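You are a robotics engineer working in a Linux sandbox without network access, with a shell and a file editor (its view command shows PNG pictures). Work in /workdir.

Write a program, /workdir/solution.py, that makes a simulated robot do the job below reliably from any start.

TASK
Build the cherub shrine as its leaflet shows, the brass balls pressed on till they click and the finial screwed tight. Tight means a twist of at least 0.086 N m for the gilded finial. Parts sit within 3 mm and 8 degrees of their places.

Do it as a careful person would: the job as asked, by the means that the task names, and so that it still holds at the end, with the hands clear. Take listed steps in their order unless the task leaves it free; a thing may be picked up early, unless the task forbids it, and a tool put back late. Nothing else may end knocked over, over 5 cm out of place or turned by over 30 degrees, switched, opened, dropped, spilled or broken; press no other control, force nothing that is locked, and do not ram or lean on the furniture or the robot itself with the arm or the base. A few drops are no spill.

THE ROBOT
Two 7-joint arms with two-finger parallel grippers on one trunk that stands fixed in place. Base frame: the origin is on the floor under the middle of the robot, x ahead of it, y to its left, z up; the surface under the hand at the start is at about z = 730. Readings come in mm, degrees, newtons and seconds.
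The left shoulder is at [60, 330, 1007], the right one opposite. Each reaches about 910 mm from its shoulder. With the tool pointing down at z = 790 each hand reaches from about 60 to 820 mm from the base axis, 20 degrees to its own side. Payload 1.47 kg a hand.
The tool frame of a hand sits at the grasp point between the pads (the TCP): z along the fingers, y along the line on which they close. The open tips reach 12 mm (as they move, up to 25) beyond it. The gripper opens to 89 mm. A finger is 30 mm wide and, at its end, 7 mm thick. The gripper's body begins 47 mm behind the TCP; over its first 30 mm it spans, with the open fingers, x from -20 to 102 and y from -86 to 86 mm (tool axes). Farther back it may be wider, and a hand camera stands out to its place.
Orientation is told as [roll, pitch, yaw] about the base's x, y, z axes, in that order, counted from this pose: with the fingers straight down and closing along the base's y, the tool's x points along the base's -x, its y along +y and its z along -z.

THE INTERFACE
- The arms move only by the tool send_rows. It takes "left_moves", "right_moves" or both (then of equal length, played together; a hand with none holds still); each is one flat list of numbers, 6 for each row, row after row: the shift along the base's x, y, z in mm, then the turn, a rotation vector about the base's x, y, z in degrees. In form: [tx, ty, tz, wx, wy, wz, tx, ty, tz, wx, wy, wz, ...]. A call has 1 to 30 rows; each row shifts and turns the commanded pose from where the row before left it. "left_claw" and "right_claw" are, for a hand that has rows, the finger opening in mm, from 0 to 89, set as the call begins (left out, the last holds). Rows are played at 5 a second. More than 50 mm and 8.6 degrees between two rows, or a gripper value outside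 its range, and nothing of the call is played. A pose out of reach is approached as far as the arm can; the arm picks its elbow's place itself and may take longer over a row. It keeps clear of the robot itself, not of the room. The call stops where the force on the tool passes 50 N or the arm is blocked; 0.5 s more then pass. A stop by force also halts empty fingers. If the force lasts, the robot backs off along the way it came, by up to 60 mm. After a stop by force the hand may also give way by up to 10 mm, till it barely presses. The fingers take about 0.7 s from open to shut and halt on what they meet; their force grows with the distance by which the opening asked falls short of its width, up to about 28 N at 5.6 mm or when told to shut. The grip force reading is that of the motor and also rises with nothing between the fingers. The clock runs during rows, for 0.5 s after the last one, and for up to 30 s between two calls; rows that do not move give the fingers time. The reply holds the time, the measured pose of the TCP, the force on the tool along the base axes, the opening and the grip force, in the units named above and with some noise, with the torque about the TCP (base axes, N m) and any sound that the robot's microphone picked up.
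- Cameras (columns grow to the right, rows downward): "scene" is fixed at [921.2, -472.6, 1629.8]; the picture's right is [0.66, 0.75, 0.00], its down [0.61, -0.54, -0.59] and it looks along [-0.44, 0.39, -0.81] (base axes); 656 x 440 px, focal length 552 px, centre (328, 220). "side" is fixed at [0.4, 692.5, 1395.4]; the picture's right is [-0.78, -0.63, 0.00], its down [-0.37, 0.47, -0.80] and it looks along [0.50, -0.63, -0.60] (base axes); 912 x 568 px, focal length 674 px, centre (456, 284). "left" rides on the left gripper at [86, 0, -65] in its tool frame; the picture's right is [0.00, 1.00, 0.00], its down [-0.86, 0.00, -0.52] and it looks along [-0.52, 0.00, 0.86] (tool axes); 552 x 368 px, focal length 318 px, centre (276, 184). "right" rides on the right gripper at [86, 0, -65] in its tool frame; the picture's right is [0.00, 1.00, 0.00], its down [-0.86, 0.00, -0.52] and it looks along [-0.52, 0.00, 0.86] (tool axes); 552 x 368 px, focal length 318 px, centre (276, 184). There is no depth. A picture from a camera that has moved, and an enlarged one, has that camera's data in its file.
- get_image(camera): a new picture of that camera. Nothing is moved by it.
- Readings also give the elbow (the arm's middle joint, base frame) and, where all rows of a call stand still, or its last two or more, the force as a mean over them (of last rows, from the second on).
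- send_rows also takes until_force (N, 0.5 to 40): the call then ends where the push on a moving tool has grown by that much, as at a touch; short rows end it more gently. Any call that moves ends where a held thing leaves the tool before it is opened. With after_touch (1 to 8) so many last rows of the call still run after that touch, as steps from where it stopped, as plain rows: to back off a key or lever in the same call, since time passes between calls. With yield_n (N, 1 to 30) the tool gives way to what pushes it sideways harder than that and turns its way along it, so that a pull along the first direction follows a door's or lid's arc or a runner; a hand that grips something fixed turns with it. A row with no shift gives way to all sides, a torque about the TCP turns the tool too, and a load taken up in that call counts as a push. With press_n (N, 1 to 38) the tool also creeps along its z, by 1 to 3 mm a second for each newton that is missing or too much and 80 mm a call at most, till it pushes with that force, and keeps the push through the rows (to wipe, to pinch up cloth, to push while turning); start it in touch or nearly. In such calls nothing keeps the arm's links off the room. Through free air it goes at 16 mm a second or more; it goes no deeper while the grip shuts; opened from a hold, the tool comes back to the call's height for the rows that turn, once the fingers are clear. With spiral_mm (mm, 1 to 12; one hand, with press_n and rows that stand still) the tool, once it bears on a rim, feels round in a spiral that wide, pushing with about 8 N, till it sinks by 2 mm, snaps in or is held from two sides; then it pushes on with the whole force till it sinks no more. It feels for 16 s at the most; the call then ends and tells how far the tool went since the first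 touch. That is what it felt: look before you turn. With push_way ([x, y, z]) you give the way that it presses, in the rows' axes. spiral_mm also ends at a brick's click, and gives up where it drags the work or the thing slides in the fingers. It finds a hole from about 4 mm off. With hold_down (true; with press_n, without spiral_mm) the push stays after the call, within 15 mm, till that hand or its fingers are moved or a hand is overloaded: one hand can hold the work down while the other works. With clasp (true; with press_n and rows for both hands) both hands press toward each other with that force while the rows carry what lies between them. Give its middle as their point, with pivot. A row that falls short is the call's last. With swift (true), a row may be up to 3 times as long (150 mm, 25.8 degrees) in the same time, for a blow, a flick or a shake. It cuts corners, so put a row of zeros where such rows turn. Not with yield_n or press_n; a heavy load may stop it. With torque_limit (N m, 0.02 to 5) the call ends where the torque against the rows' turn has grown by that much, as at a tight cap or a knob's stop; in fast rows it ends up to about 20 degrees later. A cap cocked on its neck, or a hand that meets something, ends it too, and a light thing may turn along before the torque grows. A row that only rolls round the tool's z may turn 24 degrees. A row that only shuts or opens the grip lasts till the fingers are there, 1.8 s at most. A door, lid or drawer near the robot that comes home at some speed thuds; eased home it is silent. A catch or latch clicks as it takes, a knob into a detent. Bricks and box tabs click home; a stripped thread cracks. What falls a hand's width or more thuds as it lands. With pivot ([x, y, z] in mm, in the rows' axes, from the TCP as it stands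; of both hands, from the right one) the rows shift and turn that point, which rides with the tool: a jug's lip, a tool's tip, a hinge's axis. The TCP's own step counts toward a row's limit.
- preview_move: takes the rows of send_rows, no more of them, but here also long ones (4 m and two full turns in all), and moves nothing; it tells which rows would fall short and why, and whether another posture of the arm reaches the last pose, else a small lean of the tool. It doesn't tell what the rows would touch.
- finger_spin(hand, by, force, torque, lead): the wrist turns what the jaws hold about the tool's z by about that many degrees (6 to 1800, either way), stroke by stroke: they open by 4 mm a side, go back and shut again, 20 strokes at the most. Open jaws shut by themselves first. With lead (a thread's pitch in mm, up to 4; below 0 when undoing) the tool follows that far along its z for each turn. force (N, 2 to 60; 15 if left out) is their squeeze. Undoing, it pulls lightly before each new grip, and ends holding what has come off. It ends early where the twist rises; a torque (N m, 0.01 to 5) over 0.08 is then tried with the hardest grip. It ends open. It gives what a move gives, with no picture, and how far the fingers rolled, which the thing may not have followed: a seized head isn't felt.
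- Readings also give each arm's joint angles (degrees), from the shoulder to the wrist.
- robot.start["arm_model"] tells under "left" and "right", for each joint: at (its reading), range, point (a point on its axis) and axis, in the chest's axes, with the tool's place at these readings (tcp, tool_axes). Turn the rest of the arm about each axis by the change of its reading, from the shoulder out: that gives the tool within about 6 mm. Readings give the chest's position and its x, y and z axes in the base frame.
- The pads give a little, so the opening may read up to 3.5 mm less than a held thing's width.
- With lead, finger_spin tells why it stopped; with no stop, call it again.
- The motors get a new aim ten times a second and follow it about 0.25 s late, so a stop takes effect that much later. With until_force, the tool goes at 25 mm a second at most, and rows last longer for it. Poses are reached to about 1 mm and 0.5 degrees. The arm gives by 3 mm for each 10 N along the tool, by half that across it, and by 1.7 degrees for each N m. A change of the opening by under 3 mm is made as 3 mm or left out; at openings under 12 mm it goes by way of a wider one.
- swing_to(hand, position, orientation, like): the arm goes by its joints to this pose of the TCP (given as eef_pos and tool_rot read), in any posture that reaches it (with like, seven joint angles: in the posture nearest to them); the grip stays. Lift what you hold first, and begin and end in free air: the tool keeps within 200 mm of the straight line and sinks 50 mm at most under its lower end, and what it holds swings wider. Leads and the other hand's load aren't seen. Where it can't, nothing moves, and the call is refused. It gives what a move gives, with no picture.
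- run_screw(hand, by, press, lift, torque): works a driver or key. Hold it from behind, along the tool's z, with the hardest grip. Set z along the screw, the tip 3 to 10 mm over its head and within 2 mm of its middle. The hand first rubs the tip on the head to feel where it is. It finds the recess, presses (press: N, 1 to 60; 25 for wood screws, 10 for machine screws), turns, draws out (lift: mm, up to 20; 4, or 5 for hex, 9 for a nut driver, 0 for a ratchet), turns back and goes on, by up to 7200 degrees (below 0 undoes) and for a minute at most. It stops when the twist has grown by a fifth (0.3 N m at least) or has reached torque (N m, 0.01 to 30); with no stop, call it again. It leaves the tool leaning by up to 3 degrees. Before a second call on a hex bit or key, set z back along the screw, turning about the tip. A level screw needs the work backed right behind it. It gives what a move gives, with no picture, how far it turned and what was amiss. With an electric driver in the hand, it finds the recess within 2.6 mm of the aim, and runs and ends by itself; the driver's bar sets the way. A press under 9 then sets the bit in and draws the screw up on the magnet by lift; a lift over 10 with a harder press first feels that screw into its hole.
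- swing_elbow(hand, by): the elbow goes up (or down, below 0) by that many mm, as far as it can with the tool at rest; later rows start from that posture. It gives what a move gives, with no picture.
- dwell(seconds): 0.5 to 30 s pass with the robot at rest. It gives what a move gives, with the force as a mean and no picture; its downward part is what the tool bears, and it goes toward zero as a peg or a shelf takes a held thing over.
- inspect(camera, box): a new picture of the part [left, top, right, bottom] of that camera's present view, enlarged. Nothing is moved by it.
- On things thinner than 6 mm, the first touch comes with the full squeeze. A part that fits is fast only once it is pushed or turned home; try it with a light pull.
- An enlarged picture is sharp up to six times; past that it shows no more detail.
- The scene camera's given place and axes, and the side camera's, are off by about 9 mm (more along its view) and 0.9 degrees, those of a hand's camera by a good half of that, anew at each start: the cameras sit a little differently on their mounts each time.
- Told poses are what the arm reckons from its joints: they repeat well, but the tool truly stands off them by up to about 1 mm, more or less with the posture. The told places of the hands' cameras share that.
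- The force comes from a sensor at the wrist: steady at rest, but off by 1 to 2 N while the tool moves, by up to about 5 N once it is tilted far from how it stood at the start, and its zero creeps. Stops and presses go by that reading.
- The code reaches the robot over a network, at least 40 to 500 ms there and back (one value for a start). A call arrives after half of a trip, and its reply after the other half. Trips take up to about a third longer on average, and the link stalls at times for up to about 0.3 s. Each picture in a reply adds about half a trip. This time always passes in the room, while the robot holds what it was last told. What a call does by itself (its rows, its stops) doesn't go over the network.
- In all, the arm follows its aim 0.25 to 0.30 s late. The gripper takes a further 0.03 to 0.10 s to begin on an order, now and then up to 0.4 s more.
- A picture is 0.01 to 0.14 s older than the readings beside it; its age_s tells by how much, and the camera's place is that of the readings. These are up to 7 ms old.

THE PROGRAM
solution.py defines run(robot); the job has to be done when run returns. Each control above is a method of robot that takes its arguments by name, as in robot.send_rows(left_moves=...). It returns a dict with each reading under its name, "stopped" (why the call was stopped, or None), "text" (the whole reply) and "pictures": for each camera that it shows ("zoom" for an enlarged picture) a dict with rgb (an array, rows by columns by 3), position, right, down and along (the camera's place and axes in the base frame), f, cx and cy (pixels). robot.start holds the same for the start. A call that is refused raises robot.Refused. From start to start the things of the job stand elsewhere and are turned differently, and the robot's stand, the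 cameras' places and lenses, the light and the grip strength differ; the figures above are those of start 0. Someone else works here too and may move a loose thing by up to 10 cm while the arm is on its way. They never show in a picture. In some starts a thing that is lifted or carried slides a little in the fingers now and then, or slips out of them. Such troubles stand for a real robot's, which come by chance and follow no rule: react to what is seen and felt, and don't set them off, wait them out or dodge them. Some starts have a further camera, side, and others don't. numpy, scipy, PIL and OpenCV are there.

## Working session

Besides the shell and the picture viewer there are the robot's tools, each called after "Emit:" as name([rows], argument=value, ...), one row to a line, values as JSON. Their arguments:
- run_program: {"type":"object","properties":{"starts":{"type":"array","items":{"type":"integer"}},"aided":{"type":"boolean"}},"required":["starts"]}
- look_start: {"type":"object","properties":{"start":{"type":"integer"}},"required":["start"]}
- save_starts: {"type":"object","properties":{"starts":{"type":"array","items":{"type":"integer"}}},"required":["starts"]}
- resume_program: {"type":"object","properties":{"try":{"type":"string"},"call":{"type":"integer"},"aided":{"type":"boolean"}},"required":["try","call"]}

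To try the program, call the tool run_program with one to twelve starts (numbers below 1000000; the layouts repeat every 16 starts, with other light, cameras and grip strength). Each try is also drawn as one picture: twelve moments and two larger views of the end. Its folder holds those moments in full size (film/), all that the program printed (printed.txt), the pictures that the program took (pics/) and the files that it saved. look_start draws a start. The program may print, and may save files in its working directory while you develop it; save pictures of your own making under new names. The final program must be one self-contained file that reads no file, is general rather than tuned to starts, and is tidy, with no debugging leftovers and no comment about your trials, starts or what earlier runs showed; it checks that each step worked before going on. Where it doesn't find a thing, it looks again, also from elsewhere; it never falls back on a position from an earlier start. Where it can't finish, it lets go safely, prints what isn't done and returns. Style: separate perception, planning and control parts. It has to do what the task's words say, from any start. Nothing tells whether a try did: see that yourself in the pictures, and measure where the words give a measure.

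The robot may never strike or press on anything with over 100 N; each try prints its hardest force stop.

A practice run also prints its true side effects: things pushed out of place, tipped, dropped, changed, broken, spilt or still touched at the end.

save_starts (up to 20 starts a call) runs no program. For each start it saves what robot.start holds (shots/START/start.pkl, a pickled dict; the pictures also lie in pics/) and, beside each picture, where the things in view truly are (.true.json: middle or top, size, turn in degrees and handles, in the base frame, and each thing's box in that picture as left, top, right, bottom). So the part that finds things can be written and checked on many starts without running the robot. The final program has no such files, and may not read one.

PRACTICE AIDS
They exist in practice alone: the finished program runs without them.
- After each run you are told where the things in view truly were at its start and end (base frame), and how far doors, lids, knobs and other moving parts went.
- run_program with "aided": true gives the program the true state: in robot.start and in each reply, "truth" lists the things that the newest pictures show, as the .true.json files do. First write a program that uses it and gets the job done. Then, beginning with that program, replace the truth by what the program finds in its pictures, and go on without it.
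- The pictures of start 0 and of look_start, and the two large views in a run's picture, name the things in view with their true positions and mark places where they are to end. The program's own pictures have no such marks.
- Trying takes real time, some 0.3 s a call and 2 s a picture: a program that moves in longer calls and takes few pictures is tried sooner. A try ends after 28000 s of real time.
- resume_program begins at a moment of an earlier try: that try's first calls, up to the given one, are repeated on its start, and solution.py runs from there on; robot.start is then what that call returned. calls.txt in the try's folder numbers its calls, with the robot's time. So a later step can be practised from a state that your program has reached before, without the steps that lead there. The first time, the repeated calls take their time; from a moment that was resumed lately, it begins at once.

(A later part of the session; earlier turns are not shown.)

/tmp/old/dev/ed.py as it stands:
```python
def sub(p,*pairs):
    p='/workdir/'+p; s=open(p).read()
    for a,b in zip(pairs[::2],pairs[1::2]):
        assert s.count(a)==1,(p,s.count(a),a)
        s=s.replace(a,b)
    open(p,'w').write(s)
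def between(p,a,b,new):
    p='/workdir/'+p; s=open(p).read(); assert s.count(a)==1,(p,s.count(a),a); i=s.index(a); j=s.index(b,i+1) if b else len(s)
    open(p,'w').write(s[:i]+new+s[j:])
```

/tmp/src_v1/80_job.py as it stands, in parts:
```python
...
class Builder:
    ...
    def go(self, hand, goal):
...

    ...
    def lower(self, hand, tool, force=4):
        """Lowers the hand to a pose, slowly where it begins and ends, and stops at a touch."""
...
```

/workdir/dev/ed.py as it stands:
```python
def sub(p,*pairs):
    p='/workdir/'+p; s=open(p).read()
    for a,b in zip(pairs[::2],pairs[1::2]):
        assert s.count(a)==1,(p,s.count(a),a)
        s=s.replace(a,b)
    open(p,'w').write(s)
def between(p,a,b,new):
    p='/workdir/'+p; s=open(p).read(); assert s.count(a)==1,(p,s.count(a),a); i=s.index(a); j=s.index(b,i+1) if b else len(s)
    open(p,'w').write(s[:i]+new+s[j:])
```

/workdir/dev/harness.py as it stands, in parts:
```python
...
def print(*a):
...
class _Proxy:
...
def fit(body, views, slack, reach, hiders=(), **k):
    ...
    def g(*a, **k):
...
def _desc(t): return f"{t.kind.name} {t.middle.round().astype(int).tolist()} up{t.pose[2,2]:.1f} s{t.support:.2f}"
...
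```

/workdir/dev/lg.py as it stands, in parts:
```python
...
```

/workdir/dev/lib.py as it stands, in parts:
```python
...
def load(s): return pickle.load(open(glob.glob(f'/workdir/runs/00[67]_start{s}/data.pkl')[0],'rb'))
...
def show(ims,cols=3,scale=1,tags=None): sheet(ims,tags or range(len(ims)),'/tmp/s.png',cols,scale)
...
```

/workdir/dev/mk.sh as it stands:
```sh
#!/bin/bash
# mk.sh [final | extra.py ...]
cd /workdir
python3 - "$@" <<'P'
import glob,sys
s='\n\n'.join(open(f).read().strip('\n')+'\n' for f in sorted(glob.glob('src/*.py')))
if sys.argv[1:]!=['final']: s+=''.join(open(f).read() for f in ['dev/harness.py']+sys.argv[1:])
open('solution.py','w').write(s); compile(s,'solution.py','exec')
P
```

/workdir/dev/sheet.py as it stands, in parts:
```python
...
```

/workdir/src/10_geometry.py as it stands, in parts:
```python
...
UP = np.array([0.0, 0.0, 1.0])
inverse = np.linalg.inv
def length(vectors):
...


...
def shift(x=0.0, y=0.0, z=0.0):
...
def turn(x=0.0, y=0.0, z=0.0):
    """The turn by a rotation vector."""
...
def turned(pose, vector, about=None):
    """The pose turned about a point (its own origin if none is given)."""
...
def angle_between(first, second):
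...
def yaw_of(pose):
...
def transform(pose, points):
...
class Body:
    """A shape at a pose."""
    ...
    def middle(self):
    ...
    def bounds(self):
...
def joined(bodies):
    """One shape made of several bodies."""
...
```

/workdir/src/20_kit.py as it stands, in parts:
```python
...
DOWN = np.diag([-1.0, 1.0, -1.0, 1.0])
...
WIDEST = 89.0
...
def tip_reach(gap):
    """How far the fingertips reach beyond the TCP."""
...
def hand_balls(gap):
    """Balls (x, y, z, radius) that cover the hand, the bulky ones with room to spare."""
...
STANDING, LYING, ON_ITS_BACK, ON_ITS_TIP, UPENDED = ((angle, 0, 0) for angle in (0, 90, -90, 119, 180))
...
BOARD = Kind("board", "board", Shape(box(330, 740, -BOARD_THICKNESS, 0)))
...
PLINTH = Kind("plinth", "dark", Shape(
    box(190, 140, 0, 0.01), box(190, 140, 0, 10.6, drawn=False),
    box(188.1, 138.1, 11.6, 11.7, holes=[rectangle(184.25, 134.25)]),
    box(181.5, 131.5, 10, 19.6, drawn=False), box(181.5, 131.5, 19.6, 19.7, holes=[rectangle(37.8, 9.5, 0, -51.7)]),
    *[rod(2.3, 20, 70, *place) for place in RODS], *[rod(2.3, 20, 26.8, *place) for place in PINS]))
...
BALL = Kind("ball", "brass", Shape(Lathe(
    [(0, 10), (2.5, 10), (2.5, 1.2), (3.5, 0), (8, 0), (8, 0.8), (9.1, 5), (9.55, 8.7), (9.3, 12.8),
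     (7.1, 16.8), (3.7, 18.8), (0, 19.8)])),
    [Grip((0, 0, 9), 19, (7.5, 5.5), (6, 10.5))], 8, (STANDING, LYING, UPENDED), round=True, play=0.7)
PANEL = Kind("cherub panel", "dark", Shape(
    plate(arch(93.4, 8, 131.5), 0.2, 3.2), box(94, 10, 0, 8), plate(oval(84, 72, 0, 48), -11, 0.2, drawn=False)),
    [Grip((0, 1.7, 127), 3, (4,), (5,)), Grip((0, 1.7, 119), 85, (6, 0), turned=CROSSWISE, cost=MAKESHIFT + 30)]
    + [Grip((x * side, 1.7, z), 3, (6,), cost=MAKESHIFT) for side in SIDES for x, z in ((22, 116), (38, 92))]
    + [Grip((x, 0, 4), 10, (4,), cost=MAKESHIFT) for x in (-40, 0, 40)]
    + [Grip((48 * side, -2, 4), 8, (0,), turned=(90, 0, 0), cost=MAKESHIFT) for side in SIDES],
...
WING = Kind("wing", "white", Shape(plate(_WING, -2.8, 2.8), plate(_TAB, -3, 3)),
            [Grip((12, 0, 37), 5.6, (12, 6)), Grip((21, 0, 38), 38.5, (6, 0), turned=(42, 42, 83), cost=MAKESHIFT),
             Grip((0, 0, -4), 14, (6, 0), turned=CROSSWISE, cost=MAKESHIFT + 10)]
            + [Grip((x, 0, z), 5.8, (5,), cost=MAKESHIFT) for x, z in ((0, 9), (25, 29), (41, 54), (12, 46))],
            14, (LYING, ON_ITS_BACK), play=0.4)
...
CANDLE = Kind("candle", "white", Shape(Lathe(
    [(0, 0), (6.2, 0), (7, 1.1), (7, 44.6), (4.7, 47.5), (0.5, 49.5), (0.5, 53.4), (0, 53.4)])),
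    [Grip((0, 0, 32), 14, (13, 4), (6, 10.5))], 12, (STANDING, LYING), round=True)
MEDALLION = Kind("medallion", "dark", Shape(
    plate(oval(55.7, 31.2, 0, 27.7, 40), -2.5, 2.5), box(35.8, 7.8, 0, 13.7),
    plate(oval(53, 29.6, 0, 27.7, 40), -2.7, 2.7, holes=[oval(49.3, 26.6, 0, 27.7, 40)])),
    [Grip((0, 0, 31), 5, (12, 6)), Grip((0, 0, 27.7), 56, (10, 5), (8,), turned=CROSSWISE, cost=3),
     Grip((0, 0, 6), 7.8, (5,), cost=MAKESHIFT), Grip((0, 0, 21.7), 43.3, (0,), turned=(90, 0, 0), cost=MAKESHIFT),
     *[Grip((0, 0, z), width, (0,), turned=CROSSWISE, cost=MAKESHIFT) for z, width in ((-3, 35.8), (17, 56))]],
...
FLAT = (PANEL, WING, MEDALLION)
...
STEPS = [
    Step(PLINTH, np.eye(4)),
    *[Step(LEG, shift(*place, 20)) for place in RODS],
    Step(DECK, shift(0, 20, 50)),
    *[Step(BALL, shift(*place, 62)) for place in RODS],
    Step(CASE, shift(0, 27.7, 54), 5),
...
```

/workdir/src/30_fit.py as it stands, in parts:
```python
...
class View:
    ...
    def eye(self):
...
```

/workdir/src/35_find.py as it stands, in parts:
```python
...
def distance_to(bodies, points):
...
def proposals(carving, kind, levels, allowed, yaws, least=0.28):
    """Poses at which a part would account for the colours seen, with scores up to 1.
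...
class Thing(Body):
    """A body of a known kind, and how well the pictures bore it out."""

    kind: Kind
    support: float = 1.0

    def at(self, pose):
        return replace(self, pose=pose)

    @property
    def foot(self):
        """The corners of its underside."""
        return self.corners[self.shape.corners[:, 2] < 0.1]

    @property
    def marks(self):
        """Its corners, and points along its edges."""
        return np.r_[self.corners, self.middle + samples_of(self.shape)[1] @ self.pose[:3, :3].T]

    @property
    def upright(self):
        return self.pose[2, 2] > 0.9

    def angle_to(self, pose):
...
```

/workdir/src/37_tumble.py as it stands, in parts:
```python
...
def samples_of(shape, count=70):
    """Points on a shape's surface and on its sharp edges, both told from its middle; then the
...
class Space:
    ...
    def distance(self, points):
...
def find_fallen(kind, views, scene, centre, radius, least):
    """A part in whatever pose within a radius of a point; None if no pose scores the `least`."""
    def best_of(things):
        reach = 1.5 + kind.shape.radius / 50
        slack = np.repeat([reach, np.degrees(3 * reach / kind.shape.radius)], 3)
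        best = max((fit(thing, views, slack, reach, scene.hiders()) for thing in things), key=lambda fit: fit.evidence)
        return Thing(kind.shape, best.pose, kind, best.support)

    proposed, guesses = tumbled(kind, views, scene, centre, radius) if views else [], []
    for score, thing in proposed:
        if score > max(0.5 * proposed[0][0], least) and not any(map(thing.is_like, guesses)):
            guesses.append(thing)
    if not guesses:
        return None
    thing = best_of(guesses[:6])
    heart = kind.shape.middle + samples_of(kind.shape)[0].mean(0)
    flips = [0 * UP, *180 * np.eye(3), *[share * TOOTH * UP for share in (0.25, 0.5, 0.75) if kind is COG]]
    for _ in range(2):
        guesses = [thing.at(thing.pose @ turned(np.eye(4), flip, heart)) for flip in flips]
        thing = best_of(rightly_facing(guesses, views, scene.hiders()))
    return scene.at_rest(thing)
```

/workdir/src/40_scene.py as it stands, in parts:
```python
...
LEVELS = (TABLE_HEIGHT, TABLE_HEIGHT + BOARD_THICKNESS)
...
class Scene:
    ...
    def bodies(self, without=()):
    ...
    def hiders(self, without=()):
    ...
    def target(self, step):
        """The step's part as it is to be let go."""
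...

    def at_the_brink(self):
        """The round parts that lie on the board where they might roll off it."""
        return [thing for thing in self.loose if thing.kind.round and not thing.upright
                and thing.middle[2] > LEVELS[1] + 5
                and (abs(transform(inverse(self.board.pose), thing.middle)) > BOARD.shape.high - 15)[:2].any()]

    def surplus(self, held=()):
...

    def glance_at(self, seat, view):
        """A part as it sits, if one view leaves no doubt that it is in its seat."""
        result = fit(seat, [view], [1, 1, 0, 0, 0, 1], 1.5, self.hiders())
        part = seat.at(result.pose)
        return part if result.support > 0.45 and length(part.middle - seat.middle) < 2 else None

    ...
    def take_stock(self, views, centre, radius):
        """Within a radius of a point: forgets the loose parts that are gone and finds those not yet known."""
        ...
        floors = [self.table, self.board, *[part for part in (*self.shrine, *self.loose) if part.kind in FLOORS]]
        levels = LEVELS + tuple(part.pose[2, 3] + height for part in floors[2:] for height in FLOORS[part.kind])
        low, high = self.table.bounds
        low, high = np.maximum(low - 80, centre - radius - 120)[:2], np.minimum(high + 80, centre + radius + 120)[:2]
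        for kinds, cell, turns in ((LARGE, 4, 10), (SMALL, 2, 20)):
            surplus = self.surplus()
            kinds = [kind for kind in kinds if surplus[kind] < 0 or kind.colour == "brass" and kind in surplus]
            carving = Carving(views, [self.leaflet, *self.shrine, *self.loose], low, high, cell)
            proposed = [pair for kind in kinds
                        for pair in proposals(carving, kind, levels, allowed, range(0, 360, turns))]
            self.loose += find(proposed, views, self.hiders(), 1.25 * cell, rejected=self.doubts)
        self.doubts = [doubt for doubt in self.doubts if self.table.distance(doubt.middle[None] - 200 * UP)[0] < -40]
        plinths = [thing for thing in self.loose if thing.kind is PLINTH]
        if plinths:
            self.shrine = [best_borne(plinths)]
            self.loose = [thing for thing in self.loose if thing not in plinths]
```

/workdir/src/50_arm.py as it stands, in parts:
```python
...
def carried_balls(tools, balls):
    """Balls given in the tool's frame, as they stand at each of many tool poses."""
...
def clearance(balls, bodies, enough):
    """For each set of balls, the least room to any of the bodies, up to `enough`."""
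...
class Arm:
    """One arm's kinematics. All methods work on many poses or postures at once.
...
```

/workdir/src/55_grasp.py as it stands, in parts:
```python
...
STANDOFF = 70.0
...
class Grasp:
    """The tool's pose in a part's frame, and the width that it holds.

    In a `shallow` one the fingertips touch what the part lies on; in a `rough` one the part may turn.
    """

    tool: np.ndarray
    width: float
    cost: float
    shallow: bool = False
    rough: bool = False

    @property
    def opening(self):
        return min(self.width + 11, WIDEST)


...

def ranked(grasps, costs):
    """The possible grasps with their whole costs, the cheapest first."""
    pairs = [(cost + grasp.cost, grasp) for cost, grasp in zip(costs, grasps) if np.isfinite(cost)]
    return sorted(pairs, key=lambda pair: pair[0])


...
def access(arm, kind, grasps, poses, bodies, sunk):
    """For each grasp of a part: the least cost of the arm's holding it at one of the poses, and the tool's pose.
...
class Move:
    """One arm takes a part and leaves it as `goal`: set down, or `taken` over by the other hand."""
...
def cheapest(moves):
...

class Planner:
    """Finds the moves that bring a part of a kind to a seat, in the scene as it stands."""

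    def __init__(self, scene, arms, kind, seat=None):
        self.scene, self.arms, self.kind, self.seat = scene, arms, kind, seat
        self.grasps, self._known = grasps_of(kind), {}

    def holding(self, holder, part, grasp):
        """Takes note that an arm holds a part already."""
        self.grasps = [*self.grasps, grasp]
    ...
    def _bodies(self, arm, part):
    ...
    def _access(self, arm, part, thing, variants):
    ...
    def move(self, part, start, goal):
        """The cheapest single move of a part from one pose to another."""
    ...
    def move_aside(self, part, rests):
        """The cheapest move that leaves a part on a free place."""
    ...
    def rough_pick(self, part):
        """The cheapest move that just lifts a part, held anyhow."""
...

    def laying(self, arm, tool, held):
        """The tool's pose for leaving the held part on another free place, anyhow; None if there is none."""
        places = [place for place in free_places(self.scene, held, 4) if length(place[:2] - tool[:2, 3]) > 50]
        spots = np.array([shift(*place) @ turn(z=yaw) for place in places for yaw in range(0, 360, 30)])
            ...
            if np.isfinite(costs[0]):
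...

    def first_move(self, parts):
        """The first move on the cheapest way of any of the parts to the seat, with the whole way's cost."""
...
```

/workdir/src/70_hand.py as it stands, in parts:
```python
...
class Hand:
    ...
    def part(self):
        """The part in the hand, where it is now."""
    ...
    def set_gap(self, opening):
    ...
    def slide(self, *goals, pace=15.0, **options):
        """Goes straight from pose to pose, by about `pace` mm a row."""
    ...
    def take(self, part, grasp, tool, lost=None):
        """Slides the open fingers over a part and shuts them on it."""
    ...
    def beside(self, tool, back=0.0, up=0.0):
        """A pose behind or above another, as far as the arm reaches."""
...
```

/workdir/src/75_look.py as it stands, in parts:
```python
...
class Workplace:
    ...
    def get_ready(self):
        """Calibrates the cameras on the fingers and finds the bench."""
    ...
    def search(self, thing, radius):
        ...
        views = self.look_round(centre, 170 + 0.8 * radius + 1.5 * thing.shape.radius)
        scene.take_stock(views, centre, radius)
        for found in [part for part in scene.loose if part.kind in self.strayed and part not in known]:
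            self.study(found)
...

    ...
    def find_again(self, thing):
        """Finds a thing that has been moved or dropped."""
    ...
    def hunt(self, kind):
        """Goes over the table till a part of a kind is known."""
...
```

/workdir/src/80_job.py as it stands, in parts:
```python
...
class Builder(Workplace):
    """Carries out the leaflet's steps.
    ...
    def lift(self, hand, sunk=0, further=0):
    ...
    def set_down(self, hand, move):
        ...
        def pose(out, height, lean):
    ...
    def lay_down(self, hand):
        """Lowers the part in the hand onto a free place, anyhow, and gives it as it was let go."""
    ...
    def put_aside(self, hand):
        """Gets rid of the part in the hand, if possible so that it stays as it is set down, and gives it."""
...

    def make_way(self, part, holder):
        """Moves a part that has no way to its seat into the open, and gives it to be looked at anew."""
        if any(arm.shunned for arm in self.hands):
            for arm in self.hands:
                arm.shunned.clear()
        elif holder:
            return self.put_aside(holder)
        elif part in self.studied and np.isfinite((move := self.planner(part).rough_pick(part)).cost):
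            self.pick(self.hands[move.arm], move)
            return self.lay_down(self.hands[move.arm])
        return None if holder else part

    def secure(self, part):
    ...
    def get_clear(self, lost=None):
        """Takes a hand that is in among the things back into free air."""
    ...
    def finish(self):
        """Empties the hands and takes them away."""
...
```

```bash
cd /workdir/dev; python3 - <<'E'
from ed import *
sub('src/37_tumble.py','''        best = max((fit(thing, views, slack, reach, scene.hiders()) for thing in things), key=lambda fit: fit.evidence)
        return''','''        results = [fit(thing, views, slack, reach, scene.hiders()) for thing in things]
        for result in results:
            sunk = -distance_to(scene.bodies([scene.stands]), things[0].at(result.pose).marks).min()
            result.support -= 0.03 * max(sunk - 4, 0)
        best = max(results, key=lambda result: result.evidence)
        return''')
sub('src/40_scene.py','''            proposed = [pair for kind in kinds
                        for pair in proposals(carving, kind, levels, allowed, range(0, 360, turns))]
''','''            proposed = []
            for kind in kinds:  # The colour of the dark medallion tells nothing on a dark floor.
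                heights = LEVELS if kind is MEDALLION else levels
                proposed += proposals(carving, kind, heights, allowed, range(0, 360, turns))
''','''    def glance_at(self''','''    def follow_board(self, views, point):
        """If the board has been pushed near a point, gives it its new pose and takes along what is on it."""
        bench = [self.board, self.stands]
        result = fit(Body(joined(bench), np.eye(4)), views, [8, 8, 0, 0, 0, 1.5], 8, self.hiders(bench), count=500)
        if result.support > 0.5 and length(transform(result.pose, point) - point) > 3.5:
            for body in bench + [part for part in (*self.shrine, *self.loose) if self.inset(part.middle) > 0]:
                body.pose = result.pose @ body.pose

    def glance_at(self''','''    def at_the_brink(self):
        """The round parts that lie on the board where they might roll off it."""
        return [thing for thing in self.loose if thing.kind.round and not thing.upright
                and thing.middle[2] > LEVELS[1] + 5
                and (abs(transform(inverse(self.board.pose), thing.middle)) > BOARD.shape.high - 15)[:2].any()]
''','''    def inset(self, points):
        """How far points are within the board's outline."""
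        return (BOARD.shape.high - abs(transform(inverse(self.board.pose), points)))[..., :2].min(-1)

    def at_the_brink(self):
        """The round parts that lie on the board where they might roll off it."""
        return [thing for thing in self.loose if thing.kind.round and not thing.upright
                and thing.middle[2] > LEVELS[1] + 5 and self.inset(thing.middle) < 15]
''')
sub('src/75_look.py','''        scene.take_stock(views, centre, radius)
''','''        scene.follow_board(views, centre)
        scene.take_stock(views, centre, radius)
''')
E
cat > /tmp/x.py <<'E'
from lib import *
a=ld('/workdir/runs/054_start21/ck/0241_fallen.pkl'); t=find_fallen(*a); print(desc(t), t.pose[2,2])
sc,views,c,r=ld('/workdir/runs/054_start17/ck/0869_stock.pkl'); print([desc(t) for t in sc.loose]); p=sc.shrine[0].middle
sc.follow_board(views,c); print([desc(t) for t in sc.loose], sc.shrine[0].middle-p); sc.take_stock(views,c,r); print([desc(t) for t in sc.loose])
for n in ('0999','1023','1281','1298'):
    sc,views,c,r=ld(f'/workdir/runs/054_start25/ck/{n}_stock.pkl'); sc.take_stock(views,c,r); print(n,[desc(t) for t in sc.loose])
st=load(17)['start']; arms=[Arm(x,st) for x in('left','right')]
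for f in sorted(glob.glob('noway/*.pkl')):
    sc,th,n=ld(f); pl=Planner(sc,arms,th.kind); m=pl.rough_pick(th)
    print(f[6:],desc(th),'inset %.0f'%sc.inset(th.middle),'rough %.0f'%m.cost, m.grasp and (m.grasp.width,m.grasp.shallow))
E
python3 - < /tmp/x.py; python3 lg.py 054_start21 1940 2060 -g '>>|MOVE|TRUE' -w 150 | cut -c1-150 | head -40
```

```text
deck [563, 258, 741] up-1.0 s0.75 -1.0000000000000002
['medallion [540, -240, 764] up1.0 s0.71', 'candle [466, -137, 769] up1.0 s0.43', 'candle [346, -170, 769] up1.0 s0.55', 'cup [611, -346, 742] up1.0 s0.65', 'cup [391, -1, 754] up1.0 s0.70', 'cog [632, 161, 748] up1.0 s0.39', 'finial [530, 179, 755] up0.0 s0.36']
['medallion [547, -240, 764] up1.0 s0.71', 'candle [471, -138, 769] up1.0 s0.43', 'candle [352, -172, 769] up1.0 s0.55', 'cup [611, -346, 742] up1.0 s0.65', 'cup [395, -3, 754] up1.0 s0.70', 'cog [634, 162, 748] up1.0 s0.39', 'finial [532, 178, 755] up0.0 s0.36'] [ 3.11 -0.52 -0.  ]
['medallion [547, -240, 764] up1.0 s0.71', 'candle [471, -138, 769] up1.0 s0.43', 'candle [352, -172, 769] up1.0 s0.55', 'cup [611, -346, 742] up1.0 s0.65', 'cup [395, -3, 754] up1.0 s0.70', 'cog [634, 162, 748] up1.0 s0.39', 'finial [532, 178, 755] up0.0 s0.36', 'wing [589, -198, 745] up0.0 s0.57']
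0999 []
1023 []
1281 ['medallion [485, 12, 784] up1.0 s0.35']
1298 []
1_0.pkl leg [481, 261, 752] up0.0 s0.48 inset 60 rough 0 (31, np.False_)
1_10.pkl cherub panel [613, -207, 750] up0.0 s0.59 inset 44 rough inf None
1_103.pkl leg [406, 115, 752] up0.0 s0.59 inset 80 rough 0 (31, np.False_)
1_112.pkl wing [682, -67, 733] up0.0 s0.73 inset -26 rough inf (56, np.True_)
1_113.pkl cog [728, 282, 736] up-1.0 s0.29 inset -25 rough 8 (38, np.False_)
1_114.pkl finial [572, -82, 751] up-0.5 s0.48 inset 84 rough 2 (36, np.False_)
1_116.pkl cup [607, 83, 754] up-1.0 s0.64 inset 49 rough 8 (22, np.False_)
1_26.pkl ball [625, -54, 752] up0.0 s0.81 inset 31 rough 3 (19, np.False_)
1_33.pkl cog [520, 76, 748] up-1.0 s0.40 inset 86 rough 3 (38, np.False_)
1_37.pkl candle [381, 20, 749] up0.0 s0.66 inset 54 rough 3 (54, np.False_)
1_41.pkl leg [655, 105, 752] up0.0 s0.66 inset 49 rough 2 (30, np.False_)
1_46.pkl ball [314, -204, 740] up0.0 s0.86 inset -12 rough 3 (22, np.False_)
1_47.pkl ball [482, -85, 752] up0.0 s0.82 inset 122 rough 3 (22, np.False_)
1_50.pkl cherub panel [521, -173, 750] up0.0 s0.64 inset 84 rough inf None
1_51.pkl wing [575, -175, 745] up0.0 s0.76 inset 81 rough 38 (45, np.True_)
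1_58.pkl candle [408, -171, 749] up0.0 s0.54 inset 98 rough 8 (54, np.False_)
1_6.pkl ball [309, -234, 740] up0.0 s0.80 inset -10 rough 6 (21, np.False_)
1_66.pkl ball [679, -131, 739] up-1.0 s0.73 inset -23 rough 2 (19, np.False_)
1_74.pkl finial [579, 7, 755] up0.0 s0.48 inset 77 rough 2 (35, np.False_)
1_79.pkl medallion [584, -147, 746] up0.0 s0.68 inset 73 rough 0 (53, np.True_)
1_80.pkl leg [742, -19, 740] up0.0 s0.48 inset -38 rough 2 (32, np.False_)
1_82.pkl leg [264, 470, 740] up0.0 s0.42 inset -10 rough 2 (30, np.False_)
2_100.pkl leg [353, 36, 752] up0.0 s0.68 inset 77 rough 3 (32, np.False_)
2_105.pkl ball [264, 63, 740] up0.0 s0.81 inset -11 rough 7 (22, np.False_)
2_110.pkl cherub panel [697, -348, 738] up0.0 s0.73 inset -46 rough inf None
2_111.pkl wing [528, -272, 745] up0.0 s0.66 inset 147 rough 11 (41, np.True_)
2_117.pkl candle [843, -372, 737] up0.0 s0.46 inset -39 rough 3 (54, np.False_)
2_12.pkl wing [589, -203, 745] up0.0 s0.67 inset 17 rough 21 (40, np.True_)
2_25.pkl ball [514, -232, 751] up-1.0 s0.75 inset 89 rough 8 (19, np.False_)
2_27.pkl ball [436, -201, 752] up0.0 s0.82 inset 70 rough 2 (22, np.False_)
2_40.pkl leg [419, -59, 752] up0.0 s0.66 inset 45 rough 0 (31, np.False_)
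2_43.pkl leg [500, 265, 752] up0.0 s0.48 inset 55 rough 2 (31, np.False_)
2_46.pkl ball [546, -304, 752] up0.0 s0.85 inset 115 rough 0 (21, np.False_)
2_48.pkl ball [783, -144, 752] up0.0 s0.87 inset 22 rough inf (19, np.False_)
2_67.pkl ball [574, -259, 752] up0.0 s0.85 inset 130 rough 0 (22, np.False_)
2_68.pkl ball [526, -125, 751] up-1.0 s0.73 inset 130 rough 9 (19, np.False_)
2_71.pkl wing [447, -46, 745] up0.0 s0.73 inset 155 rough 49 (48, np.True_)
2_94.pkl finial [666, 25, 743] up0.0 s0.48 inset -10 rough inf (30, np.False_)
3_11.pkl cherub panel [629, -85, 750] up0.0 s0.62 inset 28 rough inf None
3_13.pkl cherub panel [697, -282, 738] up0.0 s0.73 inset -45 rough inf None
3_16.pkl cherub panel [727, -304, 738] up0.0 s0.67 inset -70 rough inf None
3_26.pkl cherub panel [614, -351, 750] up0.0 s0.65 inset 33 rough inf None
3_30.pkl cherub panel [750, -349, 750] up0.0 s0.61 inset 21 rough inf None
3_36.pkl cherub panel [648, -275, 750] up0.0 s0.67 inset 8 rough inf None
3_37.pkl cherub panel [618, -213, 750] up0.0 s0.62 inset 38 rough inf None
3_38.pkl cherub panel [533, -263, 750] up0.0 s0.67 inset 106 rough inf None
3_5.pkl cherub panel [555, -186, 750] up0.0 s0.58 inset 83 rough inf None
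3_6.pkl cherub panel [681, -210, 750] up0.0 s0.52 inset 22 rough inf None
4_11.pkl cherub panel [602, -211, 750] up0.0 s0.42 inset 104 rough inf None
4_20.pkl cherub panel [495, -203, 750] up0.0 s0.58 inset 67 rough inf None
4_29.pkl cherub panel [655, -245, 750] up0.0 s0.52 inset 48 rough inf None
 TRUE candle cup [662 -31 811] 155 0 7
 TRUE candle cup [662 -33 790] 155 0 8
>> peck cup IN [-0.23 -0.33 0.22 0.04 -0.03 -0 ]
 TRUE candle cup [662 -32 773] 155 0 9
MOVE right candle [601, -293, 769] up1 s0.52 -> [531 -9 800] cost 2.2 w 14 lean 7 8.0
 TRUE little candle [532 -8 840] -8 0 4
 TRUE little candle [532 -9 820] -8 1 5
>> peck candle IN [-0.28 -0.17 0.9 -0.13 0.19 -0.04]
 TRUE little candle [532 -9 797] -8 0 6
>> Step 19: there was no way to bring the candle to its seat.
>> fallen r20 candle [585, -51, 750] up0 s0.55
MOVE right candle [585, -51, 749] up0 s0.77 -> [585 -51 749] cost 8.4 w 53 lean 30 30.0
>> Step 19: the fingers missed the candle.
>> fallen r20 candle [581, -48, 749] up0 s0.51
MOVE right candle [581, -48, 749] up0 s0.74 -> [581 -48 749] cost 8.4 w 54 lean 30 30.0
>> Step 19: the fingers missed the candle.
 TRUE little candle [576 -47 749] -96 90 7
>> fallen r20 candle [577, -48, 749] up0 s0.63
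MOVE right candle [577, -48, 749] up0 s0.75 -> [577 -48 749] cost 8.4 w 54 lean 30 30.0
```

```bash
cd /workdir/dev; python3 - <<'E'
from ed import *
sub('src/37_tumble.py','''        for result in results:
            sunk = -distance_to(scene.bodies([scene.stands]), things[0].at(result.pose).marks).min()
            result.support -= 0.03 * max(sunk - 4, 0)
''','''        for result in results:  # No part sinks into the bench.
            corners = transform(result.pose, kind.shape.corners)
            sunk = np.take(LEVELS, scene.inset(corners) > 5) - corners[:, 2]
            result.support -= 0.03 * max(sunk.max() - 4, 0)
''','''    heart = kind.shape.middle + samples_of(kind.shape)[0].mean(0)
''','''''','''[thing.at(thing.pose @ turned(np.eye(4), flip, heart)) for flip in flips]''','''[thing.at(turned(thing.pose, thing.pose[:3, :3] @ flip, thing.heart)) for flip in flips]''')
sub('src/35_find.py','''    @property
    def upright(self):''','''    @property
    def heart(self):
        """The middle of its surface."""
        return self.middle + self.pose[:3, :3] @ samples_of(self.shape)[0].mean(0)

    @property
    def upright(self):''')
sub('src/55_grasp.py','''    In a `shallow` one the fingertips touch what the part lies on; in a `rough` one the part may turn.
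''','''    In a `shallow` one the fingertips touch what the part lies on; in a `rough` one the part may turn.
    With no width, the shut fingertips just rest on the part.
''','''        return min(self.width + 11, WIDEST)
''','''        return min(self.width + 11, WIDEST) if self.width else 0
''','''def ranked(grasps, costs):''','''def touches(part):
    """The ways to rest the shut fingertips on the middle of a part."""
    leans = [(0, 0), *[lean for angle in (-40, -20, 20, 40) for lean in ((angle, 0), (0, angle))]]
    tools = np.array([shift(*part.heart) @ turn(z=yaw) @ DOWN @ turn(x, y) @ shift(12 * np.sign(y), 0, -tip_reach(0))
                      for yaw in range(0, 360, 30) for x, y in leans])
    while (touching := clearance(carried_balls(tools, hand_balls(0)), [part], 1) < 0.7).any():
        tools[touching, 2, 3] += 1
    return [Grasp(tool, 0, 0) for tool in inverse(part.pose) @ tools]


def ranked(grasps, costs):''','''class Planner:
''','''def clearings(scene, part):
    """Where a part could be drawn to in a straight line, each with a merit for the room that it has there."""
    marks, found = part.marks, []
    others = [body for body in scene.bodies([part]) if body.bounds[1][2] > marks[:, 2].min() + 4]
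    on_board = scene.board not in others
    for bearing, way in itertools.product(range(0, 360, 20), (26,) if part.kind.round else (30, 60, 100)):
        path = np.linspace(0, transform(turn(z=bearing), (way, 0, 0)), way // 5)
        goal = part.at(shift(*path[-1]) @ part.pose)
        rooms = distance_to(others, np.concatenate(marks + path[:, None])).reshape(len(path), -1).min(1)
        inset = scene.inset(goal.heart) if on_board else -scene.table.distance(goal.heart[None] - 150 * UP)[0]
        if rooms.min() > min(rooms[0], 2) - 1.5 and inset > 25:
            headroom = distance_to(others, goal.heart[None] + 120 * UP)[0]
            found.append((min(rooms[-1], 30) + 0.2 * min(headroom, 150) - 0.1 * length(goal.heart[:2] - (470, 0)), goal))
    return found


class Planner:
''','''    def laying(self''','''    def drag(self, part):
        """The best move that draws a part into the open under the shut fingertips."""
        grasps, moves = touches(part), []

        def reach(arm, thing):
            return access(arm, self.kind, grasps, thing.pose[None], self._bodies(arm, part), 0)

        goals = sorted(clearings(self.scene, part), key=lambda pair: -pair[0])[:8]
        for arm in self.arms:
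            touching, picks = reach(arm, part)
            for merit, goal in goals if np.isfinite(touching).any() else ():
                leaving, places = reach(arm, goal)
                costs = touching + leaving + reach(arm, part.at((part.pose + goal.pose) / 2))[0]
                taking = min(self._access(each, part, goal, equivalents)[0].min() for each in self.arms)
                best = costs.argmin()
                moves.append(Move(costs[best] / 3 + min(taking, 60) - merit, arm, part, goal, grasps[best],
                                  picks[best], places[best]))
        return cheapest(moves)

    def laying(self''')
sub('src/80_job.py','''    def make_way(self, part, holder):
        """Moves a part that has no way to its seat into the open, and gives it to be looked at anew."""
        if any(arm.shunned for arm in self.hands):
            for arm in self.hands:
                arm.shunned.clear()
        elif holder:
            return self.put_aside(holder)
        elif part in self.studied and np.isfinite((move := self.planner(part).rough_pick(part)).cost):
            self.pick(self.hands[move.arm], move)
            return self.lay_down(self.hands[move.arm])
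        return None if holder else part
''','''    def drag(self, hand, move):
        """Draws a part along under the shut fingertips, and gives it as it should lie then."""
        hand.set_gap(0)
        self.go(hand, hand.beside(move.pick, back=STANDOFF))
        hand.slide(move.pick @ shift(z=-20), shift(z=3) @ move.pick, pace=6, until_force=6)
        hand.lower(15, 2)
        self.scene.loose.remove(move.thing)
        hand.slide(move.place @ inverse(move.pick) @ hand.tool, pace=3.5, press_n=5, push_way=[0, 0, -1])
        self.lift(hand)
        return move.goal

    def make_way(self, part, holder):
        """Moves a part that has no way to its seat into the open, and gives it to be looked at anew."""
        if any(arm.shunned for arm in self.hands):
            for arm in self.hands:
                arm.shunned.clear()
        elif holder:
            return self.put_aside(holder)
        elif part in self.studied:
            planner = self.planner(part)
            pick, drag = planner.rough_pick(part), planner.drag(part)
            awkward = part.kind in (*FLAT, CANDLE) or np.isinf(pick.cost) or self.setbacks > 3
            if awkward and np.isfinite(drag.cost):
                return self.drag(self.hands[drag.arm], drag)
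            if np.isfinite(pick.cost):
                self.pick(self.hands[pick.arm], pick)
                return self.lay_down(self.hands[pick.arm])
        return None if holder else part
''')
E
cat > t_drag.py <<'E'
# ideal drags on the no-way set
from lib import *
st=load(17)['start']; arms=[Arm(x,st) for x in('left','right')]
for f in sorted(glob.glob('noway/*.pkl'))[int(sys.argv[1])::2]:
    sc,th,n=ld(f); out=[]
    if th.kind not in (*FLAT,CANDLE) and np.isfinite(Planner(sc,arms,th.kind).rough_pick(th).cost): continue
    d0=desc(th)
    for k in range(3):
        t0=time.time(); m=Planner(sc,arms,th.kind).drag(th); t1=time.time()-t0
        if np.isinf(m.cost): out.append('NO DRAG (%d goals)'%len(clearings(sc,th))); break
        sc.loose.remove(th); step=m.goal.middle-th.middle
        tips=carried_balls(m.pick[None],hand_balls(0))[0]; low=tips[(tips[:,2]-tips[:,3])<(tips[:,2]-tips[:,3]).min()+.5,:3].mean(0)-th.heart
        th=m.goal if not th.kind.round else th.at(shift(*step/2)@th.pose); sc.loose.append(th)
        c=Planner(sc,arms,th.kind,sc.target(STEPS[n])).first_move([th]).cost
        out.append('%s lean %.0f low %s %.0fs -> %.0f'%(step[:2].round(),angle_between(m.pick[:3,2],-UP),low.round(),t1,c))
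        if np.isfinite(c): break
    print(f[6:],d0,*out,sep=' | ',flush=True)
E
cat > /tmp/x.py <<'E'
from lib import *
a=ld('/workdir/runs/054_start21/ck/0241_fallen.pkl'); t=find_fallen(*a); print(desc(t), t.pose[2,2])
E
python3 - < /tmp/x.py; (timeout 550 python3 t_drag.py 0 > /tmp/d0.txt 2>&1 & timeout 550 python3 t_drag.py 1 > /tmp/d1.txt 2>&1; wait); cat /tmp/d0.txt /tmp/d1.txt
```

```text
deck [563, 258, 757] up1.0 s0.73 1.0000000000000002
1_51.pkl | wing [575, -175, 745] up0.0 s0.76 | [-23. -19.] lean 20 low [ 4. -2.  8.] 1s -> 751
2_110.pkl | cherub panel [697, -348, 738] up0.0 s0.73 | [ 56. -21.] lean 0 low [-0.  0. 10.] 1s -> 484
2_117.pkl | candle [843, -372, 737] up0.0 s0.46 | [13. 23.] lean 20 low [-4.  0. 12.] 1s -> inf | [-5. 26.] lean 20 low [-4.  0. 12.] 1s -> inf | [ 13. -23.] lean 20 low [-4. -0. 12.] 0s -> inf
2_71.pkl | wing [447, -46, 745] up0.0 s0.73 | [-15. -26.] lean 0 low [0. 0. 7.] 2s -> 466
3_11.pkl | cherub panel [629, -85, 750] up0.0 s0.62 | NO DRAG (0 goals)
3_16.pkl | cherub panel [727, -304, 738] up0.0 s0.67 | [ 30. -52.] lean 0 low [ 0.  0. 10.] 1s -> 484
3_30.pkl | cherub panel [750, -349, 750] up0.0 s0.61 | [15. 26.] lean 0 low [ 0.  0. 10.] 0s -> 493
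3_37.pkl | cherub panel [618, -213, 750] up0.0 s0.62 | [-23.  19.] lean 0 low [-0.  0. 10.] 1s -> 489
3_5.pkl | cherub panel [555, -186, 750] up0.0 s0.58 | NO DRAG (4 goals)
4_11.pkl | cherub panel [602, -211, 750] up0.0 s0.42 | [  5. -30.] lean 0 low [ 0.  0. 10.] 1s -> 486
4_29.pkl | cherub panel [655, -245, 750] up0.0 s0.52 | [ 15. -26.] lean 0 low [ 0. -0. 10.] 1s -> inf | [-5. 30.] lean 0 low [ 0. -0. 10.] 0s -> inf | [  5. -30.] lean 0 low [ 0. -0. 10.] 1s -> inf
1_10.pkl | cherub panel [613, -207, 750] up0.0 s0.59 | [-10.  59.] lean 0 low [ 0. -0. 10.] 1s -> 485
1_112.pkl | wing [682, -67, 733] up0.0 s0.73 | [  5. -30.] lean 0 low [ 0. -0.  8.] 1s -> inf | [ 5. 30.] lean 0 low [-0.  0.  8.] 0s -> inf | [ -5. -30.] lean 0 low [-0. -0.  8.] 1s -> inf
1_37.pkl | candle [381, 20, 749] up0.0 s0.66 | NO DRAG (11 goals)
1_50.pkl | cherub panel [521, -173, 750] up0.0 s0.64 | NO DRAG (4 goals)
1_58.pkl | candle [408, -171, 749] up0.0 s0.54 | [-24.   9.] lean 0 low [ 0.  0. 12.] 1s -> inf | [-24.   9.] lean 0 low [-0.  0. 12.] 1s -> inf | [-20.  17.] lean 0 low [ 0.  0. 12.] 1s -> 44
1_79.pkl | medallion [584, -147, 746] up0.0 s0.68 | [-46.  39.] lean 0 low [0. 0. 8.] 2s -> 463
2_111.pkl | wing [528, -272, 745] up0.0 s0.66 | [-46.  39.] lean 0 low [0. 0. 8.] 1s -> 466
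2_12.pkl | wing [589, -203, 745] up0.0 s0.67 | [-5. 30.] lean 0 low [-0.  0.  7.] 0s -> inf | [-5. 30.] lean 20 low [ 4. -2.  8.] 0s -> inf | [ 5. 30.] lean 20 low [ 4. -2.  8.] 1s -> inf
2_48.pkl | ball [783, -144, 752] up0.0 s0.87 | [-5. 26.] lean 20 low [-1.  1. 15.] 0s -> 74
2_94.pkl | finial [666, 25, 743] up0.0 s0.48 | NO DRAG (0 goals)
3_13.pkl | cherub panel [697, -282, 738] up0.0 s0.73 | [ 50. -87.] lean 0 low [ 0.  0. 10.] 1s -> 484
3_26.pkl | cherub panel [614, -351, 750] up0.0 s0.65 | [ -5. -30.] lean 0 low [ 0. -0. 10.] 0s -> inf | [-5. 30.] lean 0 low [ 0. -0. 10.] 0s -> inf | [ -5. -30.] lean 0 low [ 0. -0. 10.] 0s -> 504
3_36.pkl | cherub panel [648, -275, 750] up0.0 s0.67 | [-46.  39.] lean 0 low [ 0. -0. 10.] 0s -> 492
3_38.pkl | cherub panel [533, -263, 750] up0.0 s0.67 | NO DRAG (0 goals)
3_6.pkl | cherub panel [681, -210, 750] up0.0 s0.52 | [-15. -26.] lean 0 low [-0.  0. 10.] 0s -> inf | [ -5. -30.] lean 0 low [ 0. -0. 10.] 0s -> inf | [-5. 30.] lean 0 low [-0.  0. 10.] 0s -> inf
4_20.pkl | cherub panel [495, -203, 750] up0.0 s0.58 | NO DRAG (0 goals)
```

```bash
cd /workdir/dev; cat > /tmp/x.py <<'E'
from lib import *
ims=[];tags=[]
for f in '3_11 3_5 1_37 1_50 3_38 4_20 4_29 1_112 2_12 3_6 2_117 2_94'.split():
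    sc,th,n=ld(f'noway/{f}.pkl'); im=np.full((400,400,3),255,np.uint8); c=th.middle[:2]
    P=lambda p:(np.c_[200-(p[:,1]-c[1]),200-(p[:,0]-c[0])]).astype(np.int32)
    for b in sc.bodies([sc.wall]):
        for h in b.shape.hulls:
            h=transform(b.pose,h); z=h[:,2].max()
            cv2.polylines(im,[cv2.convexHull(P(h))],True,(255,0,0) if b is th else (0,0,255) if z>800 else (0,0,0),1)
    ims.append(im); tags.append(f)
show(ims,4,1,tags)
E
python3 - < /tmp/x.py
```

```text
(no output)
```

View /tmp/s.png

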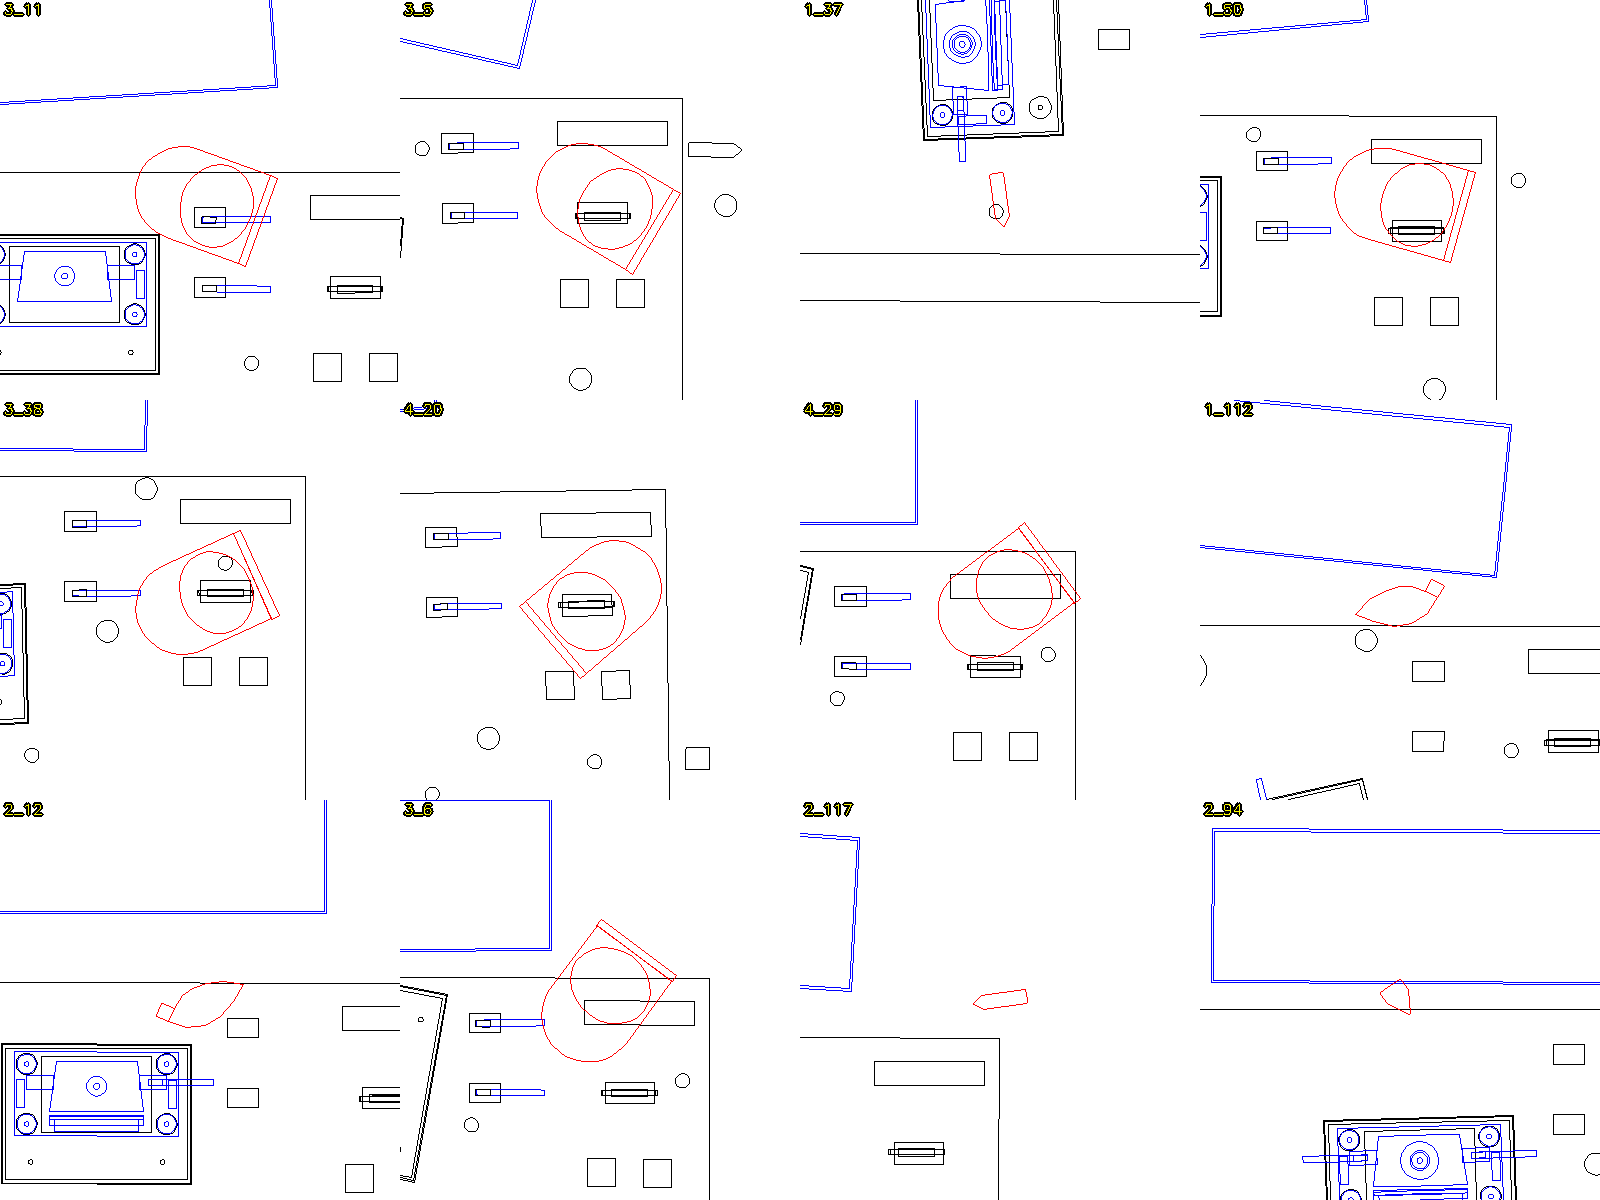

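```bash
cd /workdir/dev; python3 - <<'E'
from ed import *
sub('src/55_grasp.py','key=lambda pair: -pair[0])[:8]','key=lambda pair: -pair[0])[:24]')
E
cat > x7.py <<'E'

def _resume(robot):
    b = Builder(robot); b.get_ready(); b.hunt(PLINTH); sc = b.scene
    for kind in (WING, CANDLE, PANEL, BALL):
        try:
            moves = [b.planner(p).move_aside(p, [ON_ITS_BACK if kind in FLAT else LYING]) for p in sc.loose if p.kind is kind]
            move = cheapest(moves)
            if np.isinf(move.cost):
                move = cheapest(b.planner(p).move_aside(p, [LYING, STANDING]) for p in sc.loose if p.kind is kind)
            if np.isinf(move.cost):
                p = next(p for p in sc.loose if p.kind is kind); pl = Planner(sc, list(b.hands), kind, sc.target(next(s for s in STEPS if s.kind is kind)))
                move = pl.first_move([p]); b.pick(b.hands[move.arm], move); part = b.lay_down(b.hands[move.arm])
            else:
                b.pick(b.hands[move.arm], move); b.set_down(b.hands[move.arm], move); part = move.goal
            for k in range(3):
                before = list(sc.loose); b.find_again(part)
                part = min((p for p in sc.loose if p.kind is kind), key=lambda p: length(p.middle - part.middle))
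                print('FOUND', _desc(part), 'yaw %.0f' % yaw_of(part.pose))
                if k == 2: break
                real = clearings
                globals()['clearings'] = lambda s, p: [(m + 0.3 * k * length(g.middle - p.middle), g) for m, g in real(s, p)]
                drag = b.planner(part).drag(part); globals()['clearings'] = real
                print('DRAG', (drag.goal.middle - part.middle).round(), 'lean', angle_between(drag.pick[:3, 2], -UP).round())
                part = b.drag(b.hands[drag.arm], drag)
        except Setback as e:
            print('setback', e); b.get_clear()
    b.finish()
E
cd ..; dev/mk.sh dev/x7.py
```

```text
(no output)
```

Emit:
run_program(starts=[16], aided=true)

```text
start 16: the program ran to its end; ended at 528 s after 330 calls; force stops 0; side effects: none; picture: runs/055_start16/film.png
truly, at the start (base frame, mm): black plinth middle [530.0, -47.0, 777.0], turned -27.0 degrees; turned leg middle [350.0, -2.0, 757.0], turned -106.0 degrees; turned leg middle [401.0, 126.0, 757.0], turned 95.0 degrees; turned leg middle [485.0, 315.0, 757.0], turned 76.0 degrees; turned leg middle [287.0, 326.0, 740.0], turned 85.0 degrees; black deck middle [458.0, 214.0, 757.0], turned 164.0 degrees; gilded timer case middle [636.0, 278.0, 816.0], turned -100.0 degrees; cherub panel middle [608.0, -349.0, 807.0], turned -91.0 degrees; resin wing middle [603.0, -221.0, 775.0], turned -91.0 degrees; candle cup middle [565.0, -245.0, 753.0], turned 52.0 degrees; little candle middle [345.0, -230.0, 766.0], turned 93.0 degrees; resin wing middle [533.0, -220.0, 775.0], turned -91.0 degrees; candle cup middle [378.0, -85.0, 753.0], turned -155.0 degrees; little candle middle [519.0, -403.0, 766.0], turned 27.0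 degrees; halo cog middle [618.0, 161.0, 748.0], turned 108.0 degrees; oval medallion middle [531.0, -338.0, 764.0], turned -91.0 degrees
truly, at the end (base frame, mm): black plinth middle [530.0, -47.0, 777.0], turned -27.0 degrees; turned leg middle [350.0, -2.0, 757.0], turned -106.0 degrees; turned leg middle [401.0, 126.0, 757.0], turned 95.0 degrees; turned leg middle [485.0, 315.0, 757.0], turned 76.0 degrees; turned leg middle [287.0, 326.0, 740.0], turned 85.0 degrees; black deck middle [458.0, 214.0, 757.0], turned 164.0 degrees; gilded timer case middle [636.0, 278.0, 816.0], turned -100.0 degrees; cherub panel middle [608.0, -349.0, 807.0], turned -91.0 degrees; resin wing middle [603.0, -221.0, 775.0], turned -91.0 degrees; candle cup middle [565.0, -245.0, 753.0], turned 52.0 degrees; little candle middle [345.0, -230.0, 766.0], turned 93.0 degrees; resin wing middle [377.0, -155.0, 745.0], turned -33.0 degrees; candle cup middle [378.0, -85.0, 753.0], turned -155.0 degrees; little candle middle [589.0, 89.0, 749.0], turned -1.0 degrees; halo cog middle [618.0, 161.0, 748.0], turned 108.0 degrees; oval medallion middle [531.0, -338.0, 764.0], turned -91.0 degrees
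110 FOUND wing [464, -180, 755] up0.7 s0.69 yaw 0
110 DRAG [-94.  34.   0.] lean 0.0
140 FOUND wing [433, -174, 745] up0.0 s0.56 yaw -33
140 DRAG [-56.  21.   0.] lean 0.0
168 FOUND wing [377, -155, 745] up0.0 s0.56 yaw -33
219 FOUND candle [612, 67, 749] up-0.0 s0.82 yaw -1
219 DRAG [-20.  17.   0.] lean 0.0
258 FOUND candle [602, 80, 748] up-0.0 s0.79 yaw 180
258 DRAG [-24.   9.   0.] lean 0.0
316 FOUND candle [589, 87, 748] up-0.0 s0.76 yaw 179
325 setback the cherub panel slipped out of the fingers
329 setback the ball needed a closer look
calls 330 robot s 528.2 real 603 cpu 132
```

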